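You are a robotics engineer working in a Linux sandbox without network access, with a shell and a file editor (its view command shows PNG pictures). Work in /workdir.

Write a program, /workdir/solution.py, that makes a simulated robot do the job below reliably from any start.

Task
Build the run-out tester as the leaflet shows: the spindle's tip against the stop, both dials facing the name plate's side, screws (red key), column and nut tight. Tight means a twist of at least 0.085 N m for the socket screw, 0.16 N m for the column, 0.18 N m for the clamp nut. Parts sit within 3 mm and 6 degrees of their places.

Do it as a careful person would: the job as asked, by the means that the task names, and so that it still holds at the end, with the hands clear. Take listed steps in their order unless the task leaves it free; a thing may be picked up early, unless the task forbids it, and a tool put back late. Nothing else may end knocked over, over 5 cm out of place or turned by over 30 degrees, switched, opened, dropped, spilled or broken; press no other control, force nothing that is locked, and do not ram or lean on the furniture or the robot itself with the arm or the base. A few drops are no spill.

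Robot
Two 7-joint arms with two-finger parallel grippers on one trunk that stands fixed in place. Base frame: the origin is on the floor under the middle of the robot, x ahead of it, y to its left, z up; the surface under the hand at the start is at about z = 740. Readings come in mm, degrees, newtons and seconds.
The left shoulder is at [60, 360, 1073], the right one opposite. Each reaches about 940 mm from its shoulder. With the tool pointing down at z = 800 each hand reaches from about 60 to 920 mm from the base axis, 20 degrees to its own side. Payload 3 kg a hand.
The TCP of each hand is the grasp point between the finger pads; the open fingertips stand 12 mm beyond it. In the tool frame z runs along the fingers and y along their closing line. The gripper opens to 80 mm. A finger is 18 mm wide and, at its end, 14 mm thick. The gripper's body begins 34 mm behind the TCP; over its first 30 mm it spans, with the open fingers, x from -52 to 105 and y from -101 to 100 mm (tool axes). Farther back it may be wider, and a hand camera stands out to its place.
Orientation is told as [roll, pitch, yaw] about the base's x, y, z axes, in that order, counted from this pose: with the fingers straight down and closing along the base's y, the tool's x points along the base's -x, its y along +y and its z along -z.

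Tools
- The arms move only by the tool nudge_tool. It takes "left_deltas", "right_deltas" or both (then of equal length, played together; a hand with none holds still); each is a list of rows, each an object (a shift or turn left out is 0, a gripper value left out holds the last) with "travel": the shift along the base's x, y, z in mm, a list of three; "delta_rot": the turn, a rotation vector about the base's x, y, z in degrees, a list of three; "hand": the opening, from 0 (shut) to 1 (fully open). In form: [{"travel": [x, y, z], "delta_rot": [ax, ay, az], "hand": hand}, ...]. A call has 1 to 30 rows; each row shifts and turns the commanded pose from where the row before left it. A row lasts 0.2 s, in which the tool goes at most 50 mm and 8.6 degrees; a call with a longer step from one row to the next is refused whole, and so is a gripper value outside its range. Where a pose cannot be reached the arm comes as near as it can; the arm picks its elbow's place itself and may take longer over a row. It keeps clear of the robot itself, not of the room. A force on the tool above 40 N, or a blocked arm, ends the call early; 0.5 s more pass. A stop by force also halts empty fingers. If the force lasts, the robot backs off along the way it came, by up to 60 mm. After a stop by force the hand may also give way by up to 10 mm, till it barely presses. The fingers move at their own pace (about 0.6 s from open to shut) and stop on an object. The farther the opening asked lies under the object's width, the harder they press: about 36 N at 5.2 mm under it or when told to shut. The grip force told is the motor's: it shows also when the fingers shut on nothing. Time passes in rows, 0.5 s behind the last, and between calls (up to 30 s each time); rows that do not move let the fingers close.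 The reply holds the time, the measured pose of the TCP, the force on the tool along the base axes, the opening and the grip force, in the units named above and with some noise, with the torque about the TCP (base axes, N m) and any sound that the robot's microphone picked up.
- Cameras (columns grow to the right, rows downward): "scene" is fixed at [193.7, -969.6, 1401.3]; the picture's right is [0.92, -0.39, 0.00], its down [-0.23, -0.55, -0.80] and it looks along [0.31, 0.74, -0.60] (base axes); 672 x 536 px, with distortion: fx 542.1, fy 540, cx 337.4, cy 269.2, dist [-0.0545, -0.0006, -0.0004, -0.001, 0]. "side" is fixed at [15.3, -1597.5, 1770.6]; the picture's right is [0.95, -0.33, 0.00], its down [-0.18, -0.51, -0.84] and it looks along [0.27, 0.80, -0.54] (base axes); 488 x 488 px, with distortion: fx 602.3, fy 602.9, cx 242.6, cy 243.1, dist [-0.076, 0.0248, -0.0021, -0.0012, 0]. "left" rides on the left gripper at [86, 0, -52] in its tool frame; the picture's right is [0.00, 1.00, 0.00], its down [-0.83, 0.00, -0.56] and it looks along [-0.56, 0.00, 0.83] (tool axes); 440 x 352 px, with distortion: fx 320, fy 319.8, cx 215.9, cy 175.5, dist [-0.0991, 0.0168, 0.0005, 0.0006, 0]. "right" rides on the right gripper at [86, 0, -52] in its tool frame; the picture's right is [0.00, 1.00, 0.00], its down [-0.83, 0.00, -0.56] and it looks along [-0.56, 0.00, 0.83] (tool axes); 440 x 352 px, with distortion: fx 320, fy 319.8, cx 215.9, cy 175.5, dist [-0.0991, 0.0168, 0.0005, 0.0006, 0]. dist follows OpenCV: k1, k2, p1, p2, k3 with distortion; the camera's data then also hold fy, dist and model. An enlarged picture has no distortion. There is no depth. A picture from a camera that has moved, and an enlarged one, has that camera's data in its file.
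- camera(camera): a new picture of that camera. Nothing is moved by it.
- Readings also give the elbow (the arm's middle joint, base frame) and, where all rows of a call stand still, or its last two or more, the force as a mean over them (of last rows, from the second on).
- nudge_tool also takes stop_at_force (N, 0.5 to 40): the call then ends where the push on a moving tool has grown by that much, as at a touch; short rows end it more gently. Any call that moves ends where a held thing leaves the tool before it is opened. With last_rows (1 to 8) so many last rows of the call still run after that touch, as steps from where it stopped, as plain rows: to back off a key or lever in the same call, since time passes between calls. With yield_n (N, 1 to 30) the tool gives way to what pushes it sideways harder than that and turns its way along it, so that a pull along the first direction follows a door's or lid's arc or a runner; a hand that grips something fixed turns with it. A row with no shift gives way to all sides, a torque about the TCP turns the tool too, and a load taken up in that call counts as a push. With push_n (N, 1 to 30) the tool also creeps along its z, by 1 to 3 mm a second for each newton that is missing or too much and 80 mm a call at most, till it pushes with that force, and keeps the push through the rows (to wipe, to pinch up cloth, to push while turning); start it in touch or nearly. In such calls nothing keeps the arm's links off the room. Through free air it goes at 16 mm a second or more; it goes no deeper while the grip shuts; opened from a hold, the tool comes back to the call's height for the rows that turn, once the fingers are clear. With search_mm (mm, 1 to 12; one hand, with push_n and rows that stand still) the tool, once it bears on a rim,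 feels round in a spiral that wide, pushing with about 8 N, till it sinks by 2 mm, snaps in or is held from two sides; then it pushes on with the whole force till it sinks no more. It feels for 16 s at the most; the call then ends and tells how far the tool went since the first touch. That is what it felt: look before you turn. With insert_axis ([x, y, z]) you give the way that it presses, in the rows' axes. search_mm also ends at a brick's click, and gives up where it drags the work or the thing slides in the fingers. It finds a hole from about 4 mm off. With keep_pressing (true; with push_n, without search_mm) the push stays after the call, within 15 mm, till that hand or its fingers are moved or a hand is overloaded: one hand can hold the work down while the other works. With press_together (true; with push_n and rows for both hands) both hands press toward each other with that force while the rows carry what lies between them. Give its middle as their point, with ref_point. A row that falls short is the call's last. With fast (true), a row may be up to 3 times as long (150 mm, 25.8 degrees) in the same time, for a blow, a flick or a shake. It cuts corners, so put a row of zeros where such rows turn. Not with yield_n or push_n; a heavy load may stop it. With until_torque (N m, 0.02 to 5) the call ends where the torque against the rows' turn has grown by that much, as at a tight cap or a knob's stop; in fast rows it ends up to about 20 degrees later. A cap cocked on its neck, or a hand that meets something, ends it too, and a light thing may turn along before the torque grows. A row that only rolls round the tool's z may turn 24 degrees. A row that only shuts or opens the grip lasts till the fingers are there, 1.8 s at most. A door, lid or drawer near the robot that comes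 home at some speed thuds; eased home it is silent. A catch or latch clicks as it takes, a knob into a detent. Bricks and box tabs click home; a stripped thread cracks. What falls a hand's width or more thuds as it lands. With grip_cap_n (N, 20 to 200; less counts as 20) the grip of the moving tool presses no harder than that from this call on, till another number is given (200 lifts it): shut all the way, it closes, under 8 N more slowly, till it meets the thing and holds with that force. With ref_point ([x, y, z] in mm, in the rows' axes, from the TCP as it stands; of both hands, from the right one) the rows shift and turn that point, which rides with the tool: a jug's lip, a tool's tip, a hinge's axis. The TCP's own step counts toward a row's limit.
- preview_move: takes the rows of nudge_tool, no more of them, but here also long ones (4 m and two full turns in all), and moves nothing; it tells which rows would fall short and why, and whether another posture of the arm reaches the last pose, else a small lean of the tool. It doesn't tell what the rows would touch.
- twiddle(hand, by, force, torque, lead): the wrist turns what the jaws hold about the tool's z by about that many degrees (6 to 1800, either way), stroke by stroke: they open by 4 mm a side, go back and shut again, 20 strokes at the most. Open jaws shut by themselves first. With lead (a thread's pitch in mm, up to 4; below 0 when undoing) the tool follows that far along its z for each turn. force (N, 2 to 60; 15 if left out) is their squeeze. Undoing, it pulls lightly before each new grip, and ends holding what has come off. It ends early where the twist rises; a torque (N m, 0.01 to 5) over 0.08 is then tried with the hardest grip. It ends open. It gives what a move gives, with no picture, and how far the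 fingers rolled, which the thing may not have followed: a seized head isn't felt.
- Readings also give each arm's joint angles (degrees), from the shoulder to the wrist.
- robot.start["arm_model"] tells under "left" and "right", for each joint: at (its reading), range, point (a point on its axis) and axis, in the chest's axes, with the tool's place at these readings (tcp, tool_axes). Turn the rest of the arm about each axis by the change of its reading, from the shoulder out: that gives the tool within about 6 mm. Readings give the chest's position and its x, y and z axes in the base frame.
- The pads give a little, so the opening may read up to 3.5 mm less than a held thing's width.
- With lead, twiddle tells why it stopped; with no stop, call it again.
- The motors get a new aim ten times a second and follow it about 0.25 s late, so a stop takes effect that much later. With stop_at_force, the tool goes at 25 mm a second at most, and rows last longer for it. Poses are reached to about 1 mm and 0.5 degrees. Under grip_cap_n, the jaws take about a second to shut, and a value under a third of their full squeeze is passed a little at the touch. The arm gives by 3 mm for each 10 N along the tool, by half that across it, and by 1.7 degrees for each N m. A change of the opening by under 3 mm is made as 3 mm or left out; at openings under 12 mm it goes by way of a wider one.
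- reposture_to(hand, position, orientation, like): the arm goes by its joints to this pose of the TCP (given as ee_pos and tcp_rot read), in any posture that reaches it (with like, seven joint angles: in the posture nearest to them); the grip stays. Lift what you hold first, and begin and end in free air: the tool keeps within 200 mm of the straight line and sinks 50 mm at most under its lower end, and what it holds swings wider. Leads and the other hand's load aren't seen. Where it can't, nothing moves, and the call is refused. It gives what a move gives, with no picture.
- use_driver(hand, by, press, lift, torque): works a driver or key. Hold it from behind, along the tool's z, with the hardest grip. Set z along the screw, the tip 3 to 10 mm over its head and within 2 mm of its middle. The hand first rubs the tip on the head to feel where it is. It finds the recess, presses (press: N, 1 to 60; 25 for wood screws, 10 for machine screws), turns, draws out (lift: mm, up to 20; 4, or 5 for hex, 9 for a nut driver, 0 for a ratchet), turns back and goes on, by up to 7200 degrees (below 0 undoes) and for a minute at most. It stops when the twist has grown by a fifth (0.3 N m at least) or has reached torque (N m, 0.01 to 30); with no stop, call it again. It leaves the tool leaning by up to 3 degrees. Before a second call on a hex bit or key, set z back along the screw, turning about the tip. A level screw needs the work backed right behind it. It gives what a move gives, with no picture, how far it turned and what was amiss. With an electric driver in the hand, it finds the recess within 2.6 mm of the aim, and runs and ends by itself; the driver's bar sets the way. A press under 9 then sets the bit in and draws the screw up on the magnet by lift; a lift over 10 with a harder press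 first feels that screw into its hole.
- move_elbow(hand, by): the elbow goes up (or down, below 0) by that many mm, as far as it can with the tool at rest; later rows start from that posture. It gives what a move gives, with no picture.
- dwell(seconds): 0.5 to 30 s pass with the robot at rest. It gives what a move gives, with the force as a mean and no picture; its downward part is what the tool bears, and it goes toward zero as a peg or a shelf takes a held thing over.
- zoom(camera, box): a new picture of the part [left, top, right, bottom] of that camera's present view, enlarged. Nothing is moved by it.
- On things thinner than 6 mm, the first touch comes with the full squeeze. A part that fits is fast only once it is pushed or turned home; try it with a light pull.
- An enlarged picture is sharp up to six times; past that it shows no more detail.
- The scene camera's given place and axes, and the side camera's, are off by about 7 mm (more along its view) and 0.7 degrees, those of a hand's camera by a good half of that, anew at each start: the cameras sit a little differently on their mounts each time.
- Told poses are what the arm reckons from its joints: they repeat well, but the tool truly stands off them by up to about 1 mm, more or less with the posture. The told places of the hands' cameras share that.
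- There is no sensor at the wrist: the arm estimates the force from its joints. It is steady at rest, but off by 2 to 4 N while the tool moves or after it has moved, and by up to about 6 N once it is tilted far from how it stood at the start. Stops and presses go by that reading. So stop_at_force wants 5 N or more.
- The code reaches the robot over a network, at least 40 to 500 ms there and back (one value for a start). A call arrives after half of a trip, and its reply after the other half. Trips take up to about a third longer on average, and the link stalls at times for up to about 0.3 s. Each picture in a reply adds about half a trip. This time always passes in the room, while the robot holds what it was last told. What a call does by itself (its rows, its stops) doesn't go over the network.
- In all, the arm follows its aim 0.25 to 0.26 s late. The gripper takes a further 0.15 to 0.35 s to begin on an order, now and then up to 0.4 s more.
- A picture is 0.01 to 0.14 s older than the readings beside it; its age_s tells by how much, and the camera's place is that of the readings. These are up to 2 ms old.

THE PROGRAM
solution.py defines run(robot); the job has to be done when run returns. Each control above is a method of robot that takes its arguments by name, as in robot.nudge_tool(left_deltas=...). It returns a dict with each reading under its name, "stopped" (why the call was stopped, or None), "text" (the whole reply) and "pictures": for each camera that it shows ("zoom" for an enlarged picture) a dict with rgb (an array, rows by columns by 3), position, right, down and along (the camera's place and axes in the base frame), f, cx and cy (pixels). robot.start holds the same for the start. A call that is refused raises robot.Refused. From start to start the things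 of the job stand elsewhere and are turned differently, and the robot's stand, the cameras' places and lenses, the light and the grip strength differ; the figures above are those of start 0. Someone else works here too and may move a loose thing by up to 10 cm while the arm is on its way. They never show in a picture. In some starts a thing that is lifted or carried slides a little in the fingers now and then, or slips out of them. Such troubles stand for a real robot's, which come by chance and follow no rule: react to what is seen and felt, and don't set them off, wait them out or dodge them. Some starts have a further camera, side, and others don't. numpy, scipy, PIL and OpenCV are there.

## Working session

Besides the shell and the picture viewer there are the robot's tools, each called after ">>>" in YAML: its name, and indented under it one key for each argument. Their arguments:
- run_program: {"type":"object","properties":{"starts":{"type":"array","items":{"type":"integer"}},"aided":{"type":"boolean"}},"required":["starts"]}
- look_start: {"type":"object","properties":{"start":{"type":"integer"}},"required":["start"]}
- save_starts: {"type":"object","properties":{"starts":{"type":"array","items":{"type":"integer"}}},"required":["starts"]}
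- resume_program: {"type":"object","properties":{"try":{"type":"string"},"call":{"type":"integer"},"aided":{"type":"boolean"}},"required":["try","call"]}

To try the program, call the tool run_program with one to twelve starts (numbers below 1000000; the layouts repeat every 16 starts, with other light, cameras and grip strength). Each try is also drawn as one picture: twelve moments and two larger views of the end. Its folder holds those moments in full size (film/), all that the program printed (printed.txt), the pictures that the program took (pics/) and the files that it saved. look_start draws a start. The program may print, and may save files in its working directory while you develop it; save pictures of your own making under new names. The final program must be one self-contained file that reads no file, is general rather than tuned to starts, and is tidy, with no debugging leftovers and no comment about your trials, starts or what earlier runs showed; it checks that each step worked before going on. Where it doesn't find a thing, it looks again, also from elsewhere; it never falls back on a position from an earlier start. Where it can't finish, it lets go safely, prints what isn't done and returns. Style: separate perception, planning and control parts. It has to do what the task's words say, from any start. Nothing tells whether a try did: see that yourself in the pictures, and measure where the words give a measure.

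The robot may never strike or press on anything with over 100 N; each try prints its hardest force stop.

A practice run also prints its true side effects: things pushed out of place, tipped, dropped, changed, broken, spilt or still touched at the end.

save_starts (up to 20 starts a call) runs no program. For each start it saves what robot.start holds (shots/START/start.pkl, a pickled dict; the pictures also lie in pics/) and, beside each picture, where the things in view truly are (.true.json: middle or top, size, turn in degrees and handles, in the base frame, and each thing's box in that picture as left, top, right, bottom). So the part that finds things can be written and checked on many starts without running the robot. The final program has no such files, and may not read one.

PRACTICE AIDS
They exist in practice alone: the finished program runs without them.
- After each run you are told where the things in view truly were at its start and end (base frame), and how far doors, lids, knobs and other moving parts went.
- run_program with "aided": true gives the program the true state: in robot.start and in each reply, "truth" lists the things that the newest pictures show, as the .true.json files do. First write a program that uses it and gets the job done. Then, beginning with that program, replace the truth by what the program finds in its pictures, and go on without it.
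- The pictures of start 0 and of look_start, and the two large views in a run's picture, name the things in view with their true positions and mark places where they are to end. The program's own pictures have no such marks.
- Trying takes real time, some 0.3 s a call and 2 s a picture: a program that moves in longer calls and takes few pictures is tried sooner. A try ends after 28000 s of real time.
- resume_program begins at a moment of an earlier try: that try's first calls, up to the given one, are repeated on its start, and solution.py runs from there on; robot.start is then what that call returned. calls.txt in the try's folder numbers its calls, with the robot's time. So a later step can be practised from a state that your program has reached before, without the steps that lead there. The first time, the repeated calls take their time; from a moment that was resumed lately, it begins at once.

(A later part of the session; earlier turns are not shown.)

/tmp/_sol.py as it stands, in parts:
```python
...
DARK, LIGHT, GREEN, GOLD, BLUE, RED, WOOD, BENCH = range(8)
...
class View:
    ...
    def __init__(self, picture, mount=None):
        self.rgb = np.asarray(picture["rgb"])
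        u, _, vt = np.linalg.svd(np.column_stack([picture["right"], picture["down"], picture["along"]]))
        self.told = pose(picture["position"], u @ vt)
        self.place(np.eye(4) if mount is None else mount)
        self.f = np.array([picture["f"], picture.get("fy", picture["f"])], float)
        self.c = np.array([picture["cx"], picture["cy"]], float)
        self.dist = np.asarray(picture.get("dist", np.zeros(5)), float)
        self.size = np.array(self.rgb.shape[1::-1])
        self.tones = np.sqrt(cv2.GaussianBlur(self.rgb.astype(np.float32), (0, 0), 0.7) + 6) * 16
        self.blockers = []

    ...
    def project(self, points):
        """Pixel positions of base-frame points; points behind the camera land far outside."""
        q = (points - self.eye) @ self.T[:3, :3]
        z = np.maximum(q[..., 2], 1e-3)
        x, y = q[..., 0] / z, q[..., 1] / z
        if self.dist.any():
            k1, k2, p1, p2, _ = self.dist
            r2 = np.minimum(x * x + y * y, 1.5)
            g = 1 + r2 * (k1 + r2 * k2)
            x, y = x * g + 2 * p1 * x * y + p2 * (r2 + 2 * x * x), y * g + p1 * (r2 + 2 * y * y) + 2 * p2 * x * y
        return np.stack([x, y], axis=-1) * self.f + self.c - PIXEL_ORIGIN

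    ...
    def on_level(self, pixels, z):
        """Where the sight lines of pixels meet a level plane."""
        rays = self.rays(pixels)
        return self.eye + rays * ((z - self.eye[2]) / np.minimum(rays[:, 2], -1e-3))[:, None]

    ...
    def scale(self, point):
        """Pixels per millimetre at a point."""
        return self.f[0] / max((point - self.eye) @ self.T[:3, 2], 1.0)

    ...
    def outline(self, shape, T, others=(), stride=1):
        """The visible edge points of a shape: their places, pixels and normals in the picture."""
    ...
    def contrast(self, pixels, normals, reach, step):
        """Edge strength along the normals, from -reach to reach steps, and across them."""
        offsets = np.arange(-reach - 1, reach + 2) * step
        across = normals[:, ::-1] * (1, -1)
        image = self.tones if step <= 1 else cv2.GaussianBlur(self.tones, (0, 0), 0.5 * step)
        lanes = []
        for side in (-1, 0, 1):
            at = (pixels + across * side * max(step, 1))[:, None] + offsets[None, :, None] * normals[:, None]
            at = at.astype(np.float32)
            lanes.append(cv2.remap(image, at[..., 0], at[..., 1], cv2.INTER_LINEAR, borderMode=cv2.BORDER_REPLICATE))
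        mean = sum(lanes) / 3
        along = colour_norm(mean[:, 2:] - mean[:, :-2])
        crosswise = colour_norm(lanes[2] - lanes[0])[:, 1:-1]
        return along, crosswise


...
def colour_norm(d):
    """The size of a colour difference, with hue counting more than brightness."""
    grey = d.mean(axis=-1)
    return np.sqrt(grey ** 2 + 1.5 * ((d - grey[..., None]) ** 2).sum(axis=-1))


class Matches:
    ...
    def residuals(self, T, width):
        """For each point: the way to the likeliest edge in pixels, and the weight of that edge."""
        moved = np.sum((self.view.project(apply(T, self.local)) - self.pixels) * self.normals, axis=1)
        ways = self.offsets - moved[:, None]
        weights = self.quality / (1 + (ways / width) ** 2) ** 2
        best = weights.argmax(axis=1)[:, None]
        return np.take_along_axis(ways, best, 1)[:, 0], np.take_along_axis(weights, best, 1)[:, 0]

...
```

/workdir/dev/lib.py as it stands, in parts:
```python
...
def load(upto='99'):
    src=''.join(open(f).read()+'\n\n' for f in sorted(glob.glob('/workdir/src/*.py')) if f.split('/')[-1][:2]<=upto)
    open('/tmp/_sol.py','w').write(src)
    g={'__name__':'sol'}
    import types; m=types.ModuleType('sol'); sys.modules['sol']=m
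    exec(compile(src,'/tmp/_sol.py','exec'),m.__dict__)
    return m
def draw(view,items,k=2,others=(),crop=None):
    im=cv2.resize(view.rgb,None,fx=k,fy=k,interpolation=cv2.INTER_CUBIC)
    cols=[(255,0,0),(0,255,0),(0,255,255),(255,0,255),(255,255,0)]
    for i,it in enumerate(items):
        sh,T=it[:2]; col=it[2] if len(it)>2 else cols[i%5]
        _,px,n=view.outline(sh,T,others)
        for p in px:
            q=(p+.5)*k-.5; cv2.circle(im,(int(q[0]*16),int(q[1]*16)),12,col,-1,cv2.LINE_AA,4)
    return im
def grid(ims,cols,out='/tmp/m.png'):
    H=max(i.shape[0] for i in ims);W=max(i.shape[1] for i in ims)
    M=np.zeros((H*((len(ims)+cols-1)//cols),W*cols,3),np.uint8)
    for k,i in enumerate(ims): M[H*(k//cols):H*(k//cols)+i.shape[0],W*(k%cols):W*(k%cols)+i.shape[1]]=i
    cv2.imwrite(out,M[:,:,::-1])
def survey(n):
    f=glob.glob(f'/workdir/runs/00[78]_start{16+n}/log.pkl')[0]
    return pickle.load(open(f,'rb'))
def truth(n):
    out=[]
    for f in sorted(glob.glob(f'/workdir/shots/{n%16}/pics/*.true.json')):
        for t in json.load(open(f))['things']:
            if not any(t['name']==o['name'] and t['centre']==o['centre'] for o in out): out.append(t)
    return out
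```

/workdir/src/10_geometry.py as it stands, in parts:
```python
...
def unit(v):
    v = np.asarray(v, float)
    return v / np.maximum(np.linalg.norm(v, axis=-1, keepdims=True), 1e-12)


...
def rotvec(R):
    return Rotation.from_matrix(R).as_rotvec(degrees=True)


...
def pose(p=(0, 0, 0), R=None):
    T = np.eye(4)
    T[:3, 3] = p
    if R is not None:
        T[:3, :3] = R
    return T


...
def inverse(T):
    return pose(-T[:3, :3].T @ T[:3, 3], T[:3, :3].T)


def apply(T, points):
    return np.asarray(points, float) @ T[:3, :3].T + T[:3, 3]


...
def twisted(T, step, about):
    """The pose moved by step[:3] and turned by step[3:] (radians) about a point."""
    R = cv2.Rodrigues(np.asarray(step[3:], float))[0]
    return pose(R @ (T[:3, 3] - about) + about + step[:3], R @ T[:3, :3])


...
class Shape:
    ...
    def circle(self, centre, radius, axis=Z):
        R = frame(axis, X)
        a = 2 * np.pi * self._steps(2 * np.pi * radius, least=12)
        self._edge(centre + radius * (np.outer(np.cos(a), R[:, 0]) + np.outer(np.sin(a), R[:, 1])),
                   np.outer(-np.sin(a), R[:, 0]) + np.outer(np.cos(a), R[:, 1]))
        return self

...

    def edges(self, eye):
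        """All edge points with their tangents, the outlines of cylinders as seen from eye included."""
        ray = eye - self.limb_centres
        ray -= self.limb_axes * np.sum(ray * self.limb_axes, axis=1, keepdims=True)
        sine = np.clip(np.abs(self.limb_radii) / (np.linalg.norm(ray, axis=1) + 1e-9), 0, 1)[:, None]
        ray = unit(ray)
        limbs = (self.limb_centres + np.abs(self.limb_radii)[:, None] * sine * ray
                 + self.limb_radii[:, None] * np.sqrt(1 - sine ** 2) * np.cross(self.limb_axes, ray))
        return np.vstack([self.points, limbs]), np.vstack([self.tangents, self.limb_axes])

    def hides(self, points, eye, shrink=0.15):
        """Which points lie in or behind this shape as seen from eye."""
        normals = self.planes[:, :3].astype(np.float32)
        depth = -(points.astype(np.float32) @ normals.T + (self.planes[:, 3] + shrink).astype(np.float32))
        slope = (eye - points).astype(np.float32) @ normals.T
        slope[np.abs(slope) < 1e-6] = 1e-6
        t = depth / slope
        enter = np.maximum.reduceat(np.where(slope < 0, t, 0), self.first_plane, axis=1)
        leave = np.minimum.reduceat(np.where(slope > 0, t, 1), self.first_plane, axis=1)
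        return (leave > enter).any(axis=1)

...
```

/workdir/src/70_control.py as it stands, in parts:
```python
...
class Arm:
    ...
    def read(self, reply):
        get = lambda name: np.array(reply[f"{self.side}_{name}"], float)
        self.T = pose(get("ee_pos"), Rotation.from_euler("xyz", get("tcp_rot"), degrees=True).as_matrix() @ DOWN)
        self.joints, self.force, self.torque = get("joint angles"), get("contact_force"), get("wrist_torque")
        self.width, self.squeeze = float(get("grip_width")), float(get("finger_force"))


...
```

View /tmp/m.png

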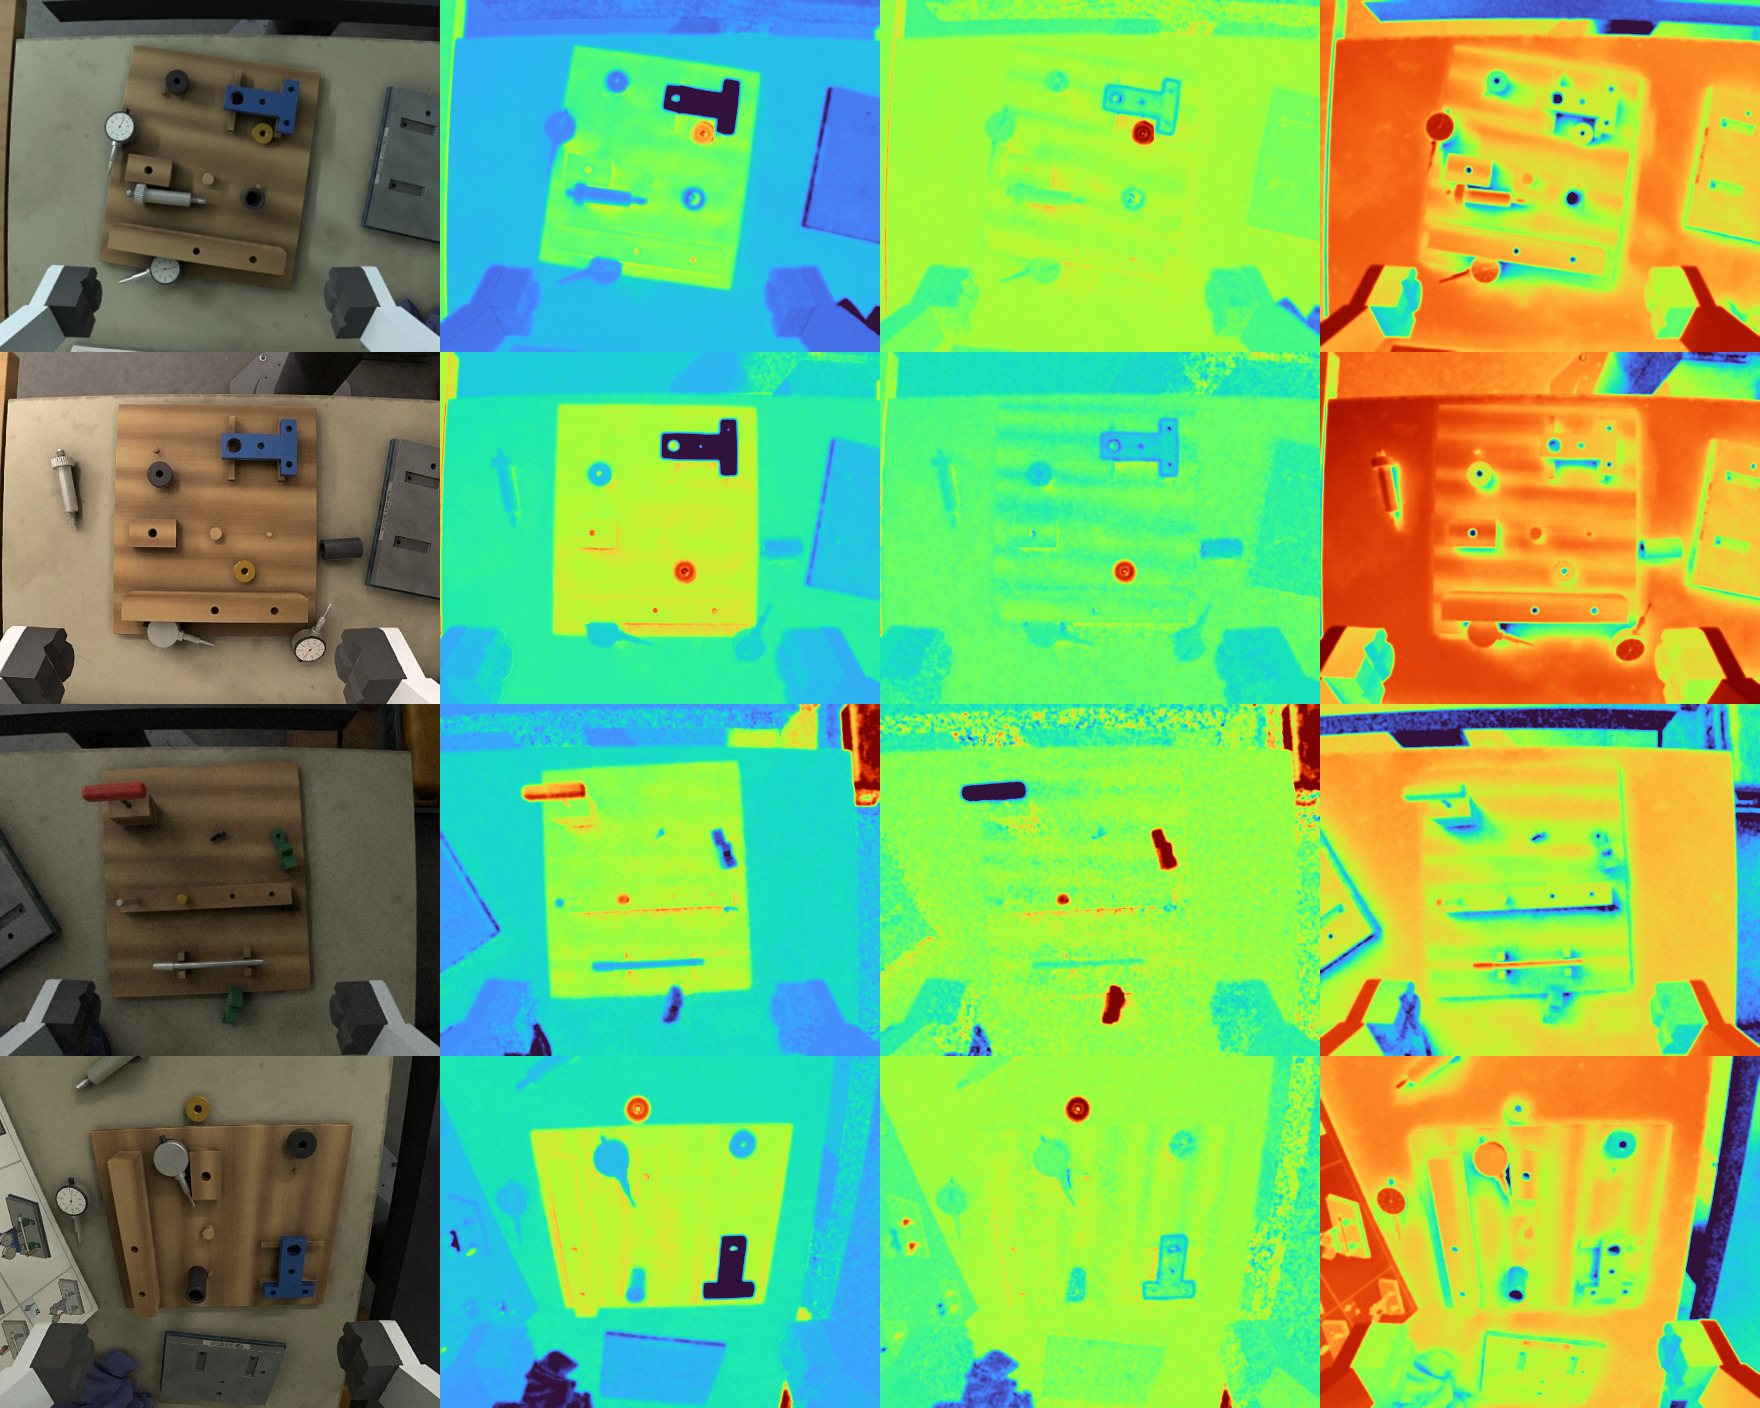

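```bash
cd /workdir; python - <<'E'
s=open('src/10_geometry.py').read()
i=s.index('    def edges(self, eye)'); j=s.index('    def hides(self')
s=s[:i]+'''    def outline(self, eye, stride=1):
        """The edge points that show from eye, with their tangents; the sides of cylinders included."""
        ray = eye - self.limb_centres
        ray -= self.limb_axes * np.sum(ray * self.limb_axes, axis=1, keepdims=True)
        sine = np.clip(np.abs(self.limb_radii) / (np.linalg.norm(ray, axis=1) + 1e-9), 0, 1)[:, None]
        ray = unit(ray)
        limbs = (self.limb_centres + np.abs(self.limb_radii)[:, None] * sine * ray
                 + self.limb_radii[:, None] * np.sqrt(1 - sine ** 2) * np.cross(self.limb_axes, ray))
        points = np.vstack([self.points, limbs])[::stride]
        tangents = np.vstack([self.tangents, self.limb_axes])[::stride]
        seen = ~self.hides(points, eye) & (np.abs(np.sum(unit(eye - points) * tangents, axis=1)) < 0.96)
        return points[seen], tangents[seen]

    def face(self, eye):
        """The spots that show from eye, with their colours and the areas that they cover."""
        points, normals, colours, area = self.spots
        facing = np.sum(unit(eye - points) * normals, axis=1)
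        seen = facing > 0.1
        seen[seen] = ~self.hides(points[seen], eye)
        return points[seen], colours[seen], area * facing[seen]

    def halo(self, eye, points, tangents, width):
        """Points a little outside the silhouette, beside those of the edge points that lie on it."""
        aside = width * unit(np.cross(points - eye, tangents))
        beside = np.vstack([points + aside, points - aside])
        return beside[~self.hides(beside + unit(beside - eye) * 2 * self.radius, eye, -0.6 * width)]

'''+s[j:]
open('src/10_geometry.py','w').write(s)
E
cat > src/30_view.py <<'E'
# ======================================================================================
# Perception: pictures
# ======================================================================================

PIXEL_ORIGIN = 0.5
EDGE_CONTRAST = 5.0
DIRECTIONS = 8


@dataclass(eq=False)
class Thing:
    """Something in the room. T is its pose, or None while its place is not known."""
    kind: Kind
    T: np.ndarray = None

    @property
    def shape(self):
        return self.kind.shape

    @property
    def centre(self):
        return apply(self.T, self.shape.centre)


def ramp(x, low, high):
    return np.clip((x - low) / (high - low), 0, 1)


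def colour_norm(d):
    """The size of a colour difference, with hue counting more than brightness."""
    grey = d.mean(axis=-1)
    return np.sqrt(grey ** 2 + 1.5 * ((d - grey[..., None]) ** 2).sum(axis=-1))


def edge_quality(along, across):
    """From 0 to 1: how surely a change of colour along a normal is an edge with that normal."""
    clean = np.maximum(along - 0.7 * across - 1.0, 0)
    return clean ** 2 / (clean ** 2 + EDGE_CONTRAST ** 2) * (0.7 + 0.3 * clean / (clean + 25))


def tints(rgb, blur):
    """Redness, greenness and brightness on a log scale; shade changes only the last."""
    r, g, b = np.moveaxis(np.log(cv2.GaussianBlur(rgb.astype(np.float32), (0, 0), blur) + 4), -1, 0)
    return np.stack([r - b, g - (r + b) / 2, (r + g + b) / 3], axis=-1)


class Camera:
    """What is learnt about a hand's camera: its offset from the told place, and the bench's tint in it."""

    def __init__(self):
        self.mount = np.eye(4)
        self.bench = np.zeros(3, np.float32)

    def balance(self, rgb):
        """Takes the commonest tint in a wide picture as the bench's."""
        t = tints(rgb, 1.5).reshape(-1, 3)
        counts, reds, greens = np.histogram2d(t[:, 0], t[:, 1], (60, 60), ((-0.4, 0.8), (-0.25, 0.35)))
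        i, j = np.unravel_index(cv2.GaussianBlur(counts, (0, 0), 1.5).argmax(), counts.shape)
        near = (np.abs(t[:, 0] - reds[i]) < 0.07) & (np.abs(t[:, 1] - greens[j]) < 0.035)
        self.bench = np.median(t[near], axis=0)


class View:
    """One picture with its camera. blockers are the robot's hands, as things."""

    def __init__(self, picture, camera, blockers=()):
        self.rgb, self.camera, self.blockers = np.asarray(picture["rgb"]), camera, list(blockers)
        u, _, vt = np.linalg.svd(np.column_stack([picture["right"], picture["down"], picture["along"]]))
        self.told = pose(picture["position"], u @ vt)
        self.f = np.array([picture["f"], picture.get("fy", picture["f"])], float)
        self.c = np.array([picture["cx"], picture["cy"]], float)
        self.dist = np.asarray(picture.get("dist", np.zeros(5)), float)
        self.size = np.array(self.rgb.shape[1::-1])
        self.tones = np.sqrt(cv2.GaussianBlur(self.rgb.astype(np.float32), (0, 0), 0.7) + 6) * 16
        self.place()

    def place(self, correction=np.eye(4)):
        self.T = correction @ self.told @ self.camera.mount
        self.eye = self.T[:3, 3]

    def project(self, points):
        """Pixel positions of base-frame points; points behind the camera land far outside."""
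        q = (points - self.eye) @ self.T[:3, :3]
        z = np.maximum(q[..., 2], 1e-3)
        x, y = q[..., 0] / z, q[..., 1] / z
        if self.dist.any():
            k1, k2, p1, p2, _ = self.dist
            r2 = np.minimum(x * x + y * y, 1.5)
            g = 1 + r2 * (k1 + r2 * k2)
            x, y = x * g + 2 * p1 * x * y + p2 * (r2 + 2 * x * x), y * g + p1 * (r2 + 2 * y * y) + 2 * p2 * x * y
        return np.clip(np.stack([x, y], axis=-1) * self.f + self.c - PIXEL_ORIGIN, -9999, 9999)

    def rays(self, pixels):
        K = np.array([[self.f[0], 0, self.c[0]], [0, self.f[1], self.c[1]], [0, 0, 1]])
        pixels = np.asarray(pixels, float).reshape(-1, 1, 2) + PIXEL_ORIGIN
        xy = cv2.undistortPoints(pixels, K, self.dist)[:, 0]
        return unit(np.column_stack([xy, np.ones(len(xy))]) @ self.T[:3, :3].T)

    def on_level(self, pixels, z):
        """Where the sight lines of pixels meet a level plane."""
        rays = self.rays(pixels)
        return self.eye + rays * ((z - self.eye[2]) / np.minimum(rays[:, 2], -1e-3))[:, None]

    def inside(self, pixels, margin=0):
        return ((pixels >= margin) & (pixels <= self.size - 1 - margin)).all(axis=-1)

    def scale(self, point):
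        """Pixels per millimetre at a point."""
        return self.f[0] / max((point - self.eye) @ self.T[:3, 2], 1.0)

    def sees(self, points, others=()):
        """Which points are in the picture and not behind the hands or other things."""
        seen = self.inside(self.project(points), 3)
        if seen.any():
            middle = points.mean(0)
            spread = np.linalg.norm(points - middle, axis=1).max()
            sight = unit(self.eye - middle)
            for thing, shrink in [(t, -1.0) for t in self.blockers] + [(t, 0.7) for t in others]:
                off = thing.centre - middle
                if seen.any() and np.linalg.norm(off - sight * max(off @ sight, 0)) < spread + thing.shape.radius:
                    back = inverse(thing.T)
                    seen[seen] = ~thing.shape.hides(apply(back, points[seen]), apply(back, self.eye), shrink, 6.0)
        return seen

    def silhouette(self, things, grow=0):
        """A mask of the pixels that things cover, grown or shrunk by some pixels."""
        mask = np.zeros(self.size[::-1], np.uint8)
        for thing in things:
            for hull, _ in thing.shape.solids:
                corners = apply(thing.T, hull.points[hull.vertices])
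                corners = corners[(corners - self.eye) @ self.T[:3, 2] > 25]
                if len(corners) > 2:
                    cv2.fillConvexPoly(mask, cv2.convexHull(np.rint(self.project(corners)).astype(np.int32)), 1)
        kernel = np.ones((2 * abs(int(grow)) + 1,) * 2, np.uint8)
        return (cv2.dilate if grow > 0 else cv2.erode)(mask, kernel).astype(bool)

    def colours(self, boards=()):
        """For each pixel and each colour, from 0 to 1: how much the pixel is of that colour."""
        red, green, bright = np.moveaxis(tints(self.rgb, 0.9 if self.dist.any() else 1.4) - self.camera.bench, -1, 0)
        wooden = self.silhouette(boards, -2)
        maps = np.zeros((*red.shape, 8), np.float32)
        maps[..., GREEN] = ramp(green - 0.15 * red, 0.12, 0.32) * ramp(-red, -0.4, -0.1)
        maps[..., GOLD] = ramp(green, 0.04, 0.14) * ramp(red, 0.35, 0.7)
        maps[..., BLUE] = ramp(-red, 0.45, 0.75) * (1 - maps[..., GREEN])
        maps[..., RED] = ramp(-green, 0.2, 0.4) * ramp(red, 0.3, 0.6)
        plain = np.clip(1 - maps.sum(axis=-1), 0, 1)
        neutral = plain * np.where(wooden, ramp(-red, -0.38, -0.15), ramp(-red - green, 0.04, 0.15))
        maps[..., WOOD] = plain * ramp(red, 0.2, 0.38)
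        maps[..., BENCH] = np.clip(plain - neutral - maps[..., WOOD], 0, 1) * ramp(bright, -1.2, -0.8)
        maps[..., LIGHT] = np.maximum(neutral * ramp(bright, -1.0, -0.5), plain * ramp(bright, 0.3, 0.55))
        maps[..., DARK] = plain * ramp(-bright, 0.3, 0.7) * np.maximum(neutral, 0.6 * ramp(-bright, 1.2, 1.9))
        return maps

    def contrast(self, pixels, normals, reach, step):
        """Edge strength along the normals, from -reach to reach steps, and across them."""
        offsets = np.arange(-reach - 1, reach + 2) * step
        across = normals[:, ::-1] * (1, -1)
        image = self.tones if step <= 1 else cv2.GaussianBlur(self.tones, (0, 0), 0.5 * step)
        lanes = [sample(image, (pixels + across * side * step)[:, None] + offsets[None, :, None] * normals[:, None])
                 for side in (-1, 0, 1)]
        mean = sum(lanes) / 3
        return colour_norm(mean[:, 2:] - mean[:, :-2]), colour_norm(lanes[2] - lanes[0])[:, 1:-1]


def sample(image, pixels):
    """An image's values at a grid of pixel positions."""
    u, v = pixels[..., 0].astype(np.float32), pixels[..., 1].astype(np.float32)
    planes = [image[..., i:i + 4] for i in range(0, image.shape[2], 4)] if image.ndim == 3 else [image]
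    return np.dstack([cv2.remap(np.ascontiguousarray(plane), u, v, cv2.INTER_LINEAR, borderMode=cv2.BORDER_REPLICATE)
                      for plane in planes])


class Patch:
    """A view redrawn on a plane through the pose T, with res mm to a cell.

    layers holds, for each edge direction and then for each colour, how well each cell shows it."""

    def __init__(self, view, colours, covered, T, res, half):
        self.view, self.T, self.res, self.half = view, T, res, np.broadcast_to(half, 2)
        u, v = np.meshgrid(*(np.arange(-n, n + 1) * res for n in self.half))
        pixels = view.project(apply(T, np.dstack([u, v, 0 * u])))
        blur = 0.4 * res * view.scale(T[:3, 3])
        soften = lambda image: cv2.GaussianBlur(image, (0, 0), blur) if blur > 0.7 else image
        self.valid = view.inside(pixels, 1) & (sample(covered.astype(np.float32), pixels)[..., 0] < 0.5)
        tones = sample(soften(view.tones), pixels)
        gain = 0.25 * max(1.0, 0.4 / blur) ** 0.7
        du, dv = (gain * cv2.Sobel(tones, cv2.CV_32F, *order) for order in ((1, 0), (0, 1)))
        angles = np.pi * np.arange(DIRECTIONS) / DIRECTIONS
        along = np.stack([colour_norm(du * np.float32(np.cos(a)) + dv * np.float32(np.sin(a))) for a in angles])
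        edges = edge_quality(along, 1.5 * np.roll(along, DIRECTIONS // 2, axis=0))
        edges = [0.3 * e + 0.7 * cv2.dilate(e, np.ones((3, 3), np.uint8)) for e in edges]
        self.layers = np.concatenate([edges, np.moveaxis(sample(soften(colours), pixels), -1, 0)])
        self.layers[:, ~self.valid] = 0.25

    def cells(self, points):
        """Where the sight lines of points cross the patch, in cells from its middle."""
        back = inverse(self.T)
        eye, points = apply(back, self.view.eye), apply(back, points)
        return (eye[:2] + (points[..., :2] - eye[:2]) * eye[2] / (eye[2] - points[..., 2:])) / self.res

    def values(self, layers, cells):
        u, v = np.moveaxis(np.clip(np.rint(cells).astype(int) + self.half, 0, 2 * self.half), -1, 0)
        return self.layers[layers, v, u]


def direction_layer(along):
    """The layer that shows edges which run along these 2D vectors."""
    return np.rint(np.arctan2(along[..., 0], -along[..., 1]) * DIRECTIONS / np.pi).astype(int) % DIRECTIONS
E
cat > src/35_fit.py <<'E'
# ======================================================================================
# Perception: the fit of a thing's edges to pictures
# ======================================================================================

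class Matches:
    """The picture edges that lie within reach (mm) of a thing's edge points in one view."""

    def __init__(self, view, thing, reach, others=(), stride=1):
        self.view, T = view, thing.T
        local, tangents = thing.shape.outline(apply(inverse(T), view.eye), stride)
        points = apply(T, local)
        seen = view.sees(points, [other for other in others if other is not thing])
        self.local, points, tangents = local[seen], points[seen], tangents[seen] @ T[:3, :3].T
        self.count, self.share = len(points), seen.mean() if len(seen) else 0.0
        if self.count < 4:
            return
        self.scale = view.scale(points.mean(0))
        self.reach = max(2.0, reach * self.scale)
        self.pixels = view.project(points)
        self.normals = unit(view.project(points + 0.1 * tangents) - self.pixels)[:, ::-1] * (1, -1)
        step = max(1.0, self.reach / 8, self.scale / 4)
        steps = int(np.ceil(self.reach / step)) + 1
        strength, across = view.contrast(self.pixels, self.normals, steps, step)
        before, middle, after = strength[:, :-2], strength[:, 1:-1], strength[:, 2:]
        fine = 0.5 * (before - after) / np.minimum(before - 2 * middle + after, -1e-6)
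        self.offsets = (np.arange(1 - steps, steps) + np.clip(fine, -0.5, 0.5)) * step
        self.quality = ((middle >= before) & (middle > after)) * edge_quality(middle, across[:, 1:-1])

    def residuals(self, T):
        """For each point: the way to the likeliest edge in pixels, and the weight of that edge."""
        moved = np.sum((self.view.project(apply(T, self.local)) - self.pixels) * self.normals, axis=1)
        ways = self.offsets - moved[:, None]
        weights = self.quality / (1 + (ways / (0.6 * self.reach)) ** 2) ** 2
        best = weights.argmax(axis=1)[:, None]
        return np.take_along_axis(ways, best, 1)[:, 0], np.take_along_axis(weights, best, 1)[:, 0]

    def jacobian(self, T, about):
        """How the points move along their normals with a small shift and turn about a point."""
        points = apply(T, self.local)
        q = (points - self.view.eye) @ self.view.T[:3, :3]
        n = self.normals * self.view.f / q[:, 2:]
        g = np.column_stack([n, -np.sum(n * q[:, :2], axis=1) / q[:, 2]]) @ self.view.T[:3, :3].T
        return np.hstack([g, np.cross(points - about, g)])

    @property
    def trust(self):
        """The weight of one pixel of residual: neighbouring points err together, and so do the models."""
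        return 0.25 / (0.4 ** 2 + (0.15 * self.scale) ** 2 + (0.12 * self.reach) ** 2)


@dataclass
class Prior:
    """A belief that a pose is near T: the doubts (mm, degrees) along and about the axes R."""
    T: np.ndarray
    shift: tuple = (50, 50, 50)
    turn: tuple = (90, 90, 90)
    R: np.ndarray = field(default_factory=lambda: np.eye(3))

    def pull(self, T, point):
        """The stiffness, and the step back to the belief, for a pose that turns about its own point."""
        H = np.zeros((6, 6))
        H[:3, :3] = self.R / np.square(self.shift) @ self.R.T
        H[3:, 3:] = self.R / np.radians(self.turn) ** 2 @ self.R.T
        turned = np.radians(rotvec(self.T[:3, :3] @ T[:3, :3].T))
        return H, np.concatenate([apply(self.T, point) - apply(T, point), turned])


def lying_flat(T):
    return Prior(T, (50, 50, 0.4), (0.05, 0.05, 90))


def fit(things, views, reaches, others=(), priors=None, cameras=(), stride=1):
    """Moves things, and the mounts of the cameras named, until their edges match the views."""
    priors = priors or [Prior(thing.T) for thing in things]
    size = 6 * (len(things) + len(cameras))
    block = lambda i: slice(6 * i, 6 * i + 6)
    for reach in reaches:
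        matches = [(i, Matches(view, thing, reach, others, stride)) for i, thing in enumerate(things) for view in views]
        for _ in range(3):
            H, g = np.zeros((size, size)), np.zeros(size)
            for i, m in matches:
                if m.count >= 4:
                    T = things[i].T
                    J = np.zeros((m.count, size))
                    J[:, block(i)] = m.jacobian(T, things[i].centre)
                    if m.view.camera in cameras:
                        J[:, block(len(things) + cameras.index(m.view.camera))] = \
                            -m.jacobian(T, m.view.eye) @ np.kron(np.eye(2), m.view.T[:3, :3])
                    ways, weights = m.residuals(T)
                    H += J.T @ (J * (m.trust * stride * weights)[:, None])
                    g += J.T @ (m.trust * stride * weights * ways)
            pulls = [prior.pull(thing.T, thing.shape.centre) for thing, prior in zip(things, priors)]
            pulls += [Prior(np.eye(4), (5, 5, 5), (0.5, 0.5, 0.5)).pull(camera.mount, 0 * Z) for camera in cameras]
            for i, (stiffness, back) in enumerate(pulls):
                H[block(i), block(i)] += stiffness + np.diag([0.05] * 3 + [10.0] * 3)
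                g[block(i)] += stiffness @ back
            steps = np.linalg.solve(H, g).reshape(-1, 6)
            for thing, step in zip(things, steps):
                thing.T = twisted(thing.T, step, thing.centre)
            for camera, step in zip(cameras, steps[len(things):]):
                camera.mount = camera.mount @ twisted(np.eye(4), step, 0 * Z)
            for view in views if cameras else ():
                view.place()


def edge_score(thing, views, others=(), stride=1):
    """From 0 to 1: how well the edges that should show do show; and how many views' worth of them that is."""
    matches = [m for m in (Matches(view, thing, 1.2, others, stride) for view in views) if m.count >= 4]
    shares = [m.share for m in matches]
    return sum(m.share * m.residuals(thing.T)[1].mean() for m in matches) / max(sum(shares), 1e-9), sum(shares)
E
python - <<'E'
s=open('/workdir/src/10_geometry.py').read()
s=s.replace('''    def hides(self, points, eye, shrink=0.15):
        """Which points lie in or behind this shape as seen from eye."""
''','''    def hides(self, points, eye, shrink=0.15, near=0.0):
        """Which points lie in or behind this shape as seen from eye; the first mm before eye are clear."""
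        eye = eye + near * unit(points - eye)
''')
open('/workdir/src/10_geometry.py','w').write(s)
s=open('/workdir/src/30_view.py').read()
s=s.replace("shrink, 6.0)","shrink, 30.0)")
open('/workdir/src/30_view.py','w').write(s)
s=open('/workdir/dev/lib.py').read()
i=s.index('def draw'); j=s.index('def grid')
s=s[:i]+'''def draw(view,things,k=2,others=(),crop=None,size=300):
    import sol
    im=view.rgb; off=np.zeros(2)
    if crop is not None:
        c=view.project(crop[0]); h=crop[1]*view.scale(crop[0]); k=size/(2*h); off=c-h
        im=cv2.warpAffine(im,np.array([[k,0,-k*off[0]],[0,k,-k*off[1]]]),(size,size),flags=cv2.INTER_CUBIC)
    else: im=cv2.resize(im,None,fx=k,fy=k,interpolation=cv2.INTER_CUBIC); off=np.array([.5/k-.5]*2)
    im=im.copy()
    cols=[(255,0,0),(0,255,0),(0,255,255),(255,0,255),(255,255,0)]
    for i,t in enumerate(things):
        if t.T is None: continue
        p,_=t.shape.outline(sol.apply(sol.inverse(t.T),view.eye)); p=sol.apply(t.T,p)
        for q in view.project(p[view.sees(p,[o for o in others if o is not t])]):
            q=(q-off)*k; cv2.circle(im,(int(q[0]*16),int(q[1]*16)),10,cols[i%5],-1,cv2.LINE_AA,4)
    return im
'''+s[j:]
open('/workdir/dev/lib.py','w').write(s)
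E
cat > /tmp/a.py <<'E'
import sys,time; sys.path.insert(0,'dev'); from lib import *
S=load('35'); from sol import *
pal=np.array([(0,0,0),(255,255,255),(0,255,0),(255,220,0),(0,0,255),(255,0,0),(150,90,40),(110,110,70)],np.float32)
pal[0]=(255,0,255)
ims=[]
for n,i in ((1,3),(12,3),(6,3),(10,2),(9,2),(13,5),(14,1),(4,0)):
    d=survey(n); l=d['log'][i]; c=Camera(); c.balance(d['log'][i%2]['pic']['rgb']); v=View(l['pic'],c)
    print(n,c.bench)
    ims+=[v.rgb,np.clip(v.colours()@pal,0,255).astype(np.uint8)]
grid(ims,4)
print(set(t['foot_top_z'][0] for n in range(16) for t in truth(n) if t['name']=='tester base'))
E
python /tmp/a.py
```

```text
1 [0.10801673 0.10380006 4.708075  ]
12 [0.3284657  0.05656338 4.839802  ]
6 [0.32478523 0.07944393 4.5189967 ]
10 [0.2206192  0.08713484 4.436294  ]
9 [0.09853172 0.0854609  4.4928827 ]
13 [0.26902246 0.09626722 4.527156  ]
14 [0.30276275 0.11243176 4.616061  ]
4 [0.2645607  0.10941315 4.7142377 ]
{740.0}
```

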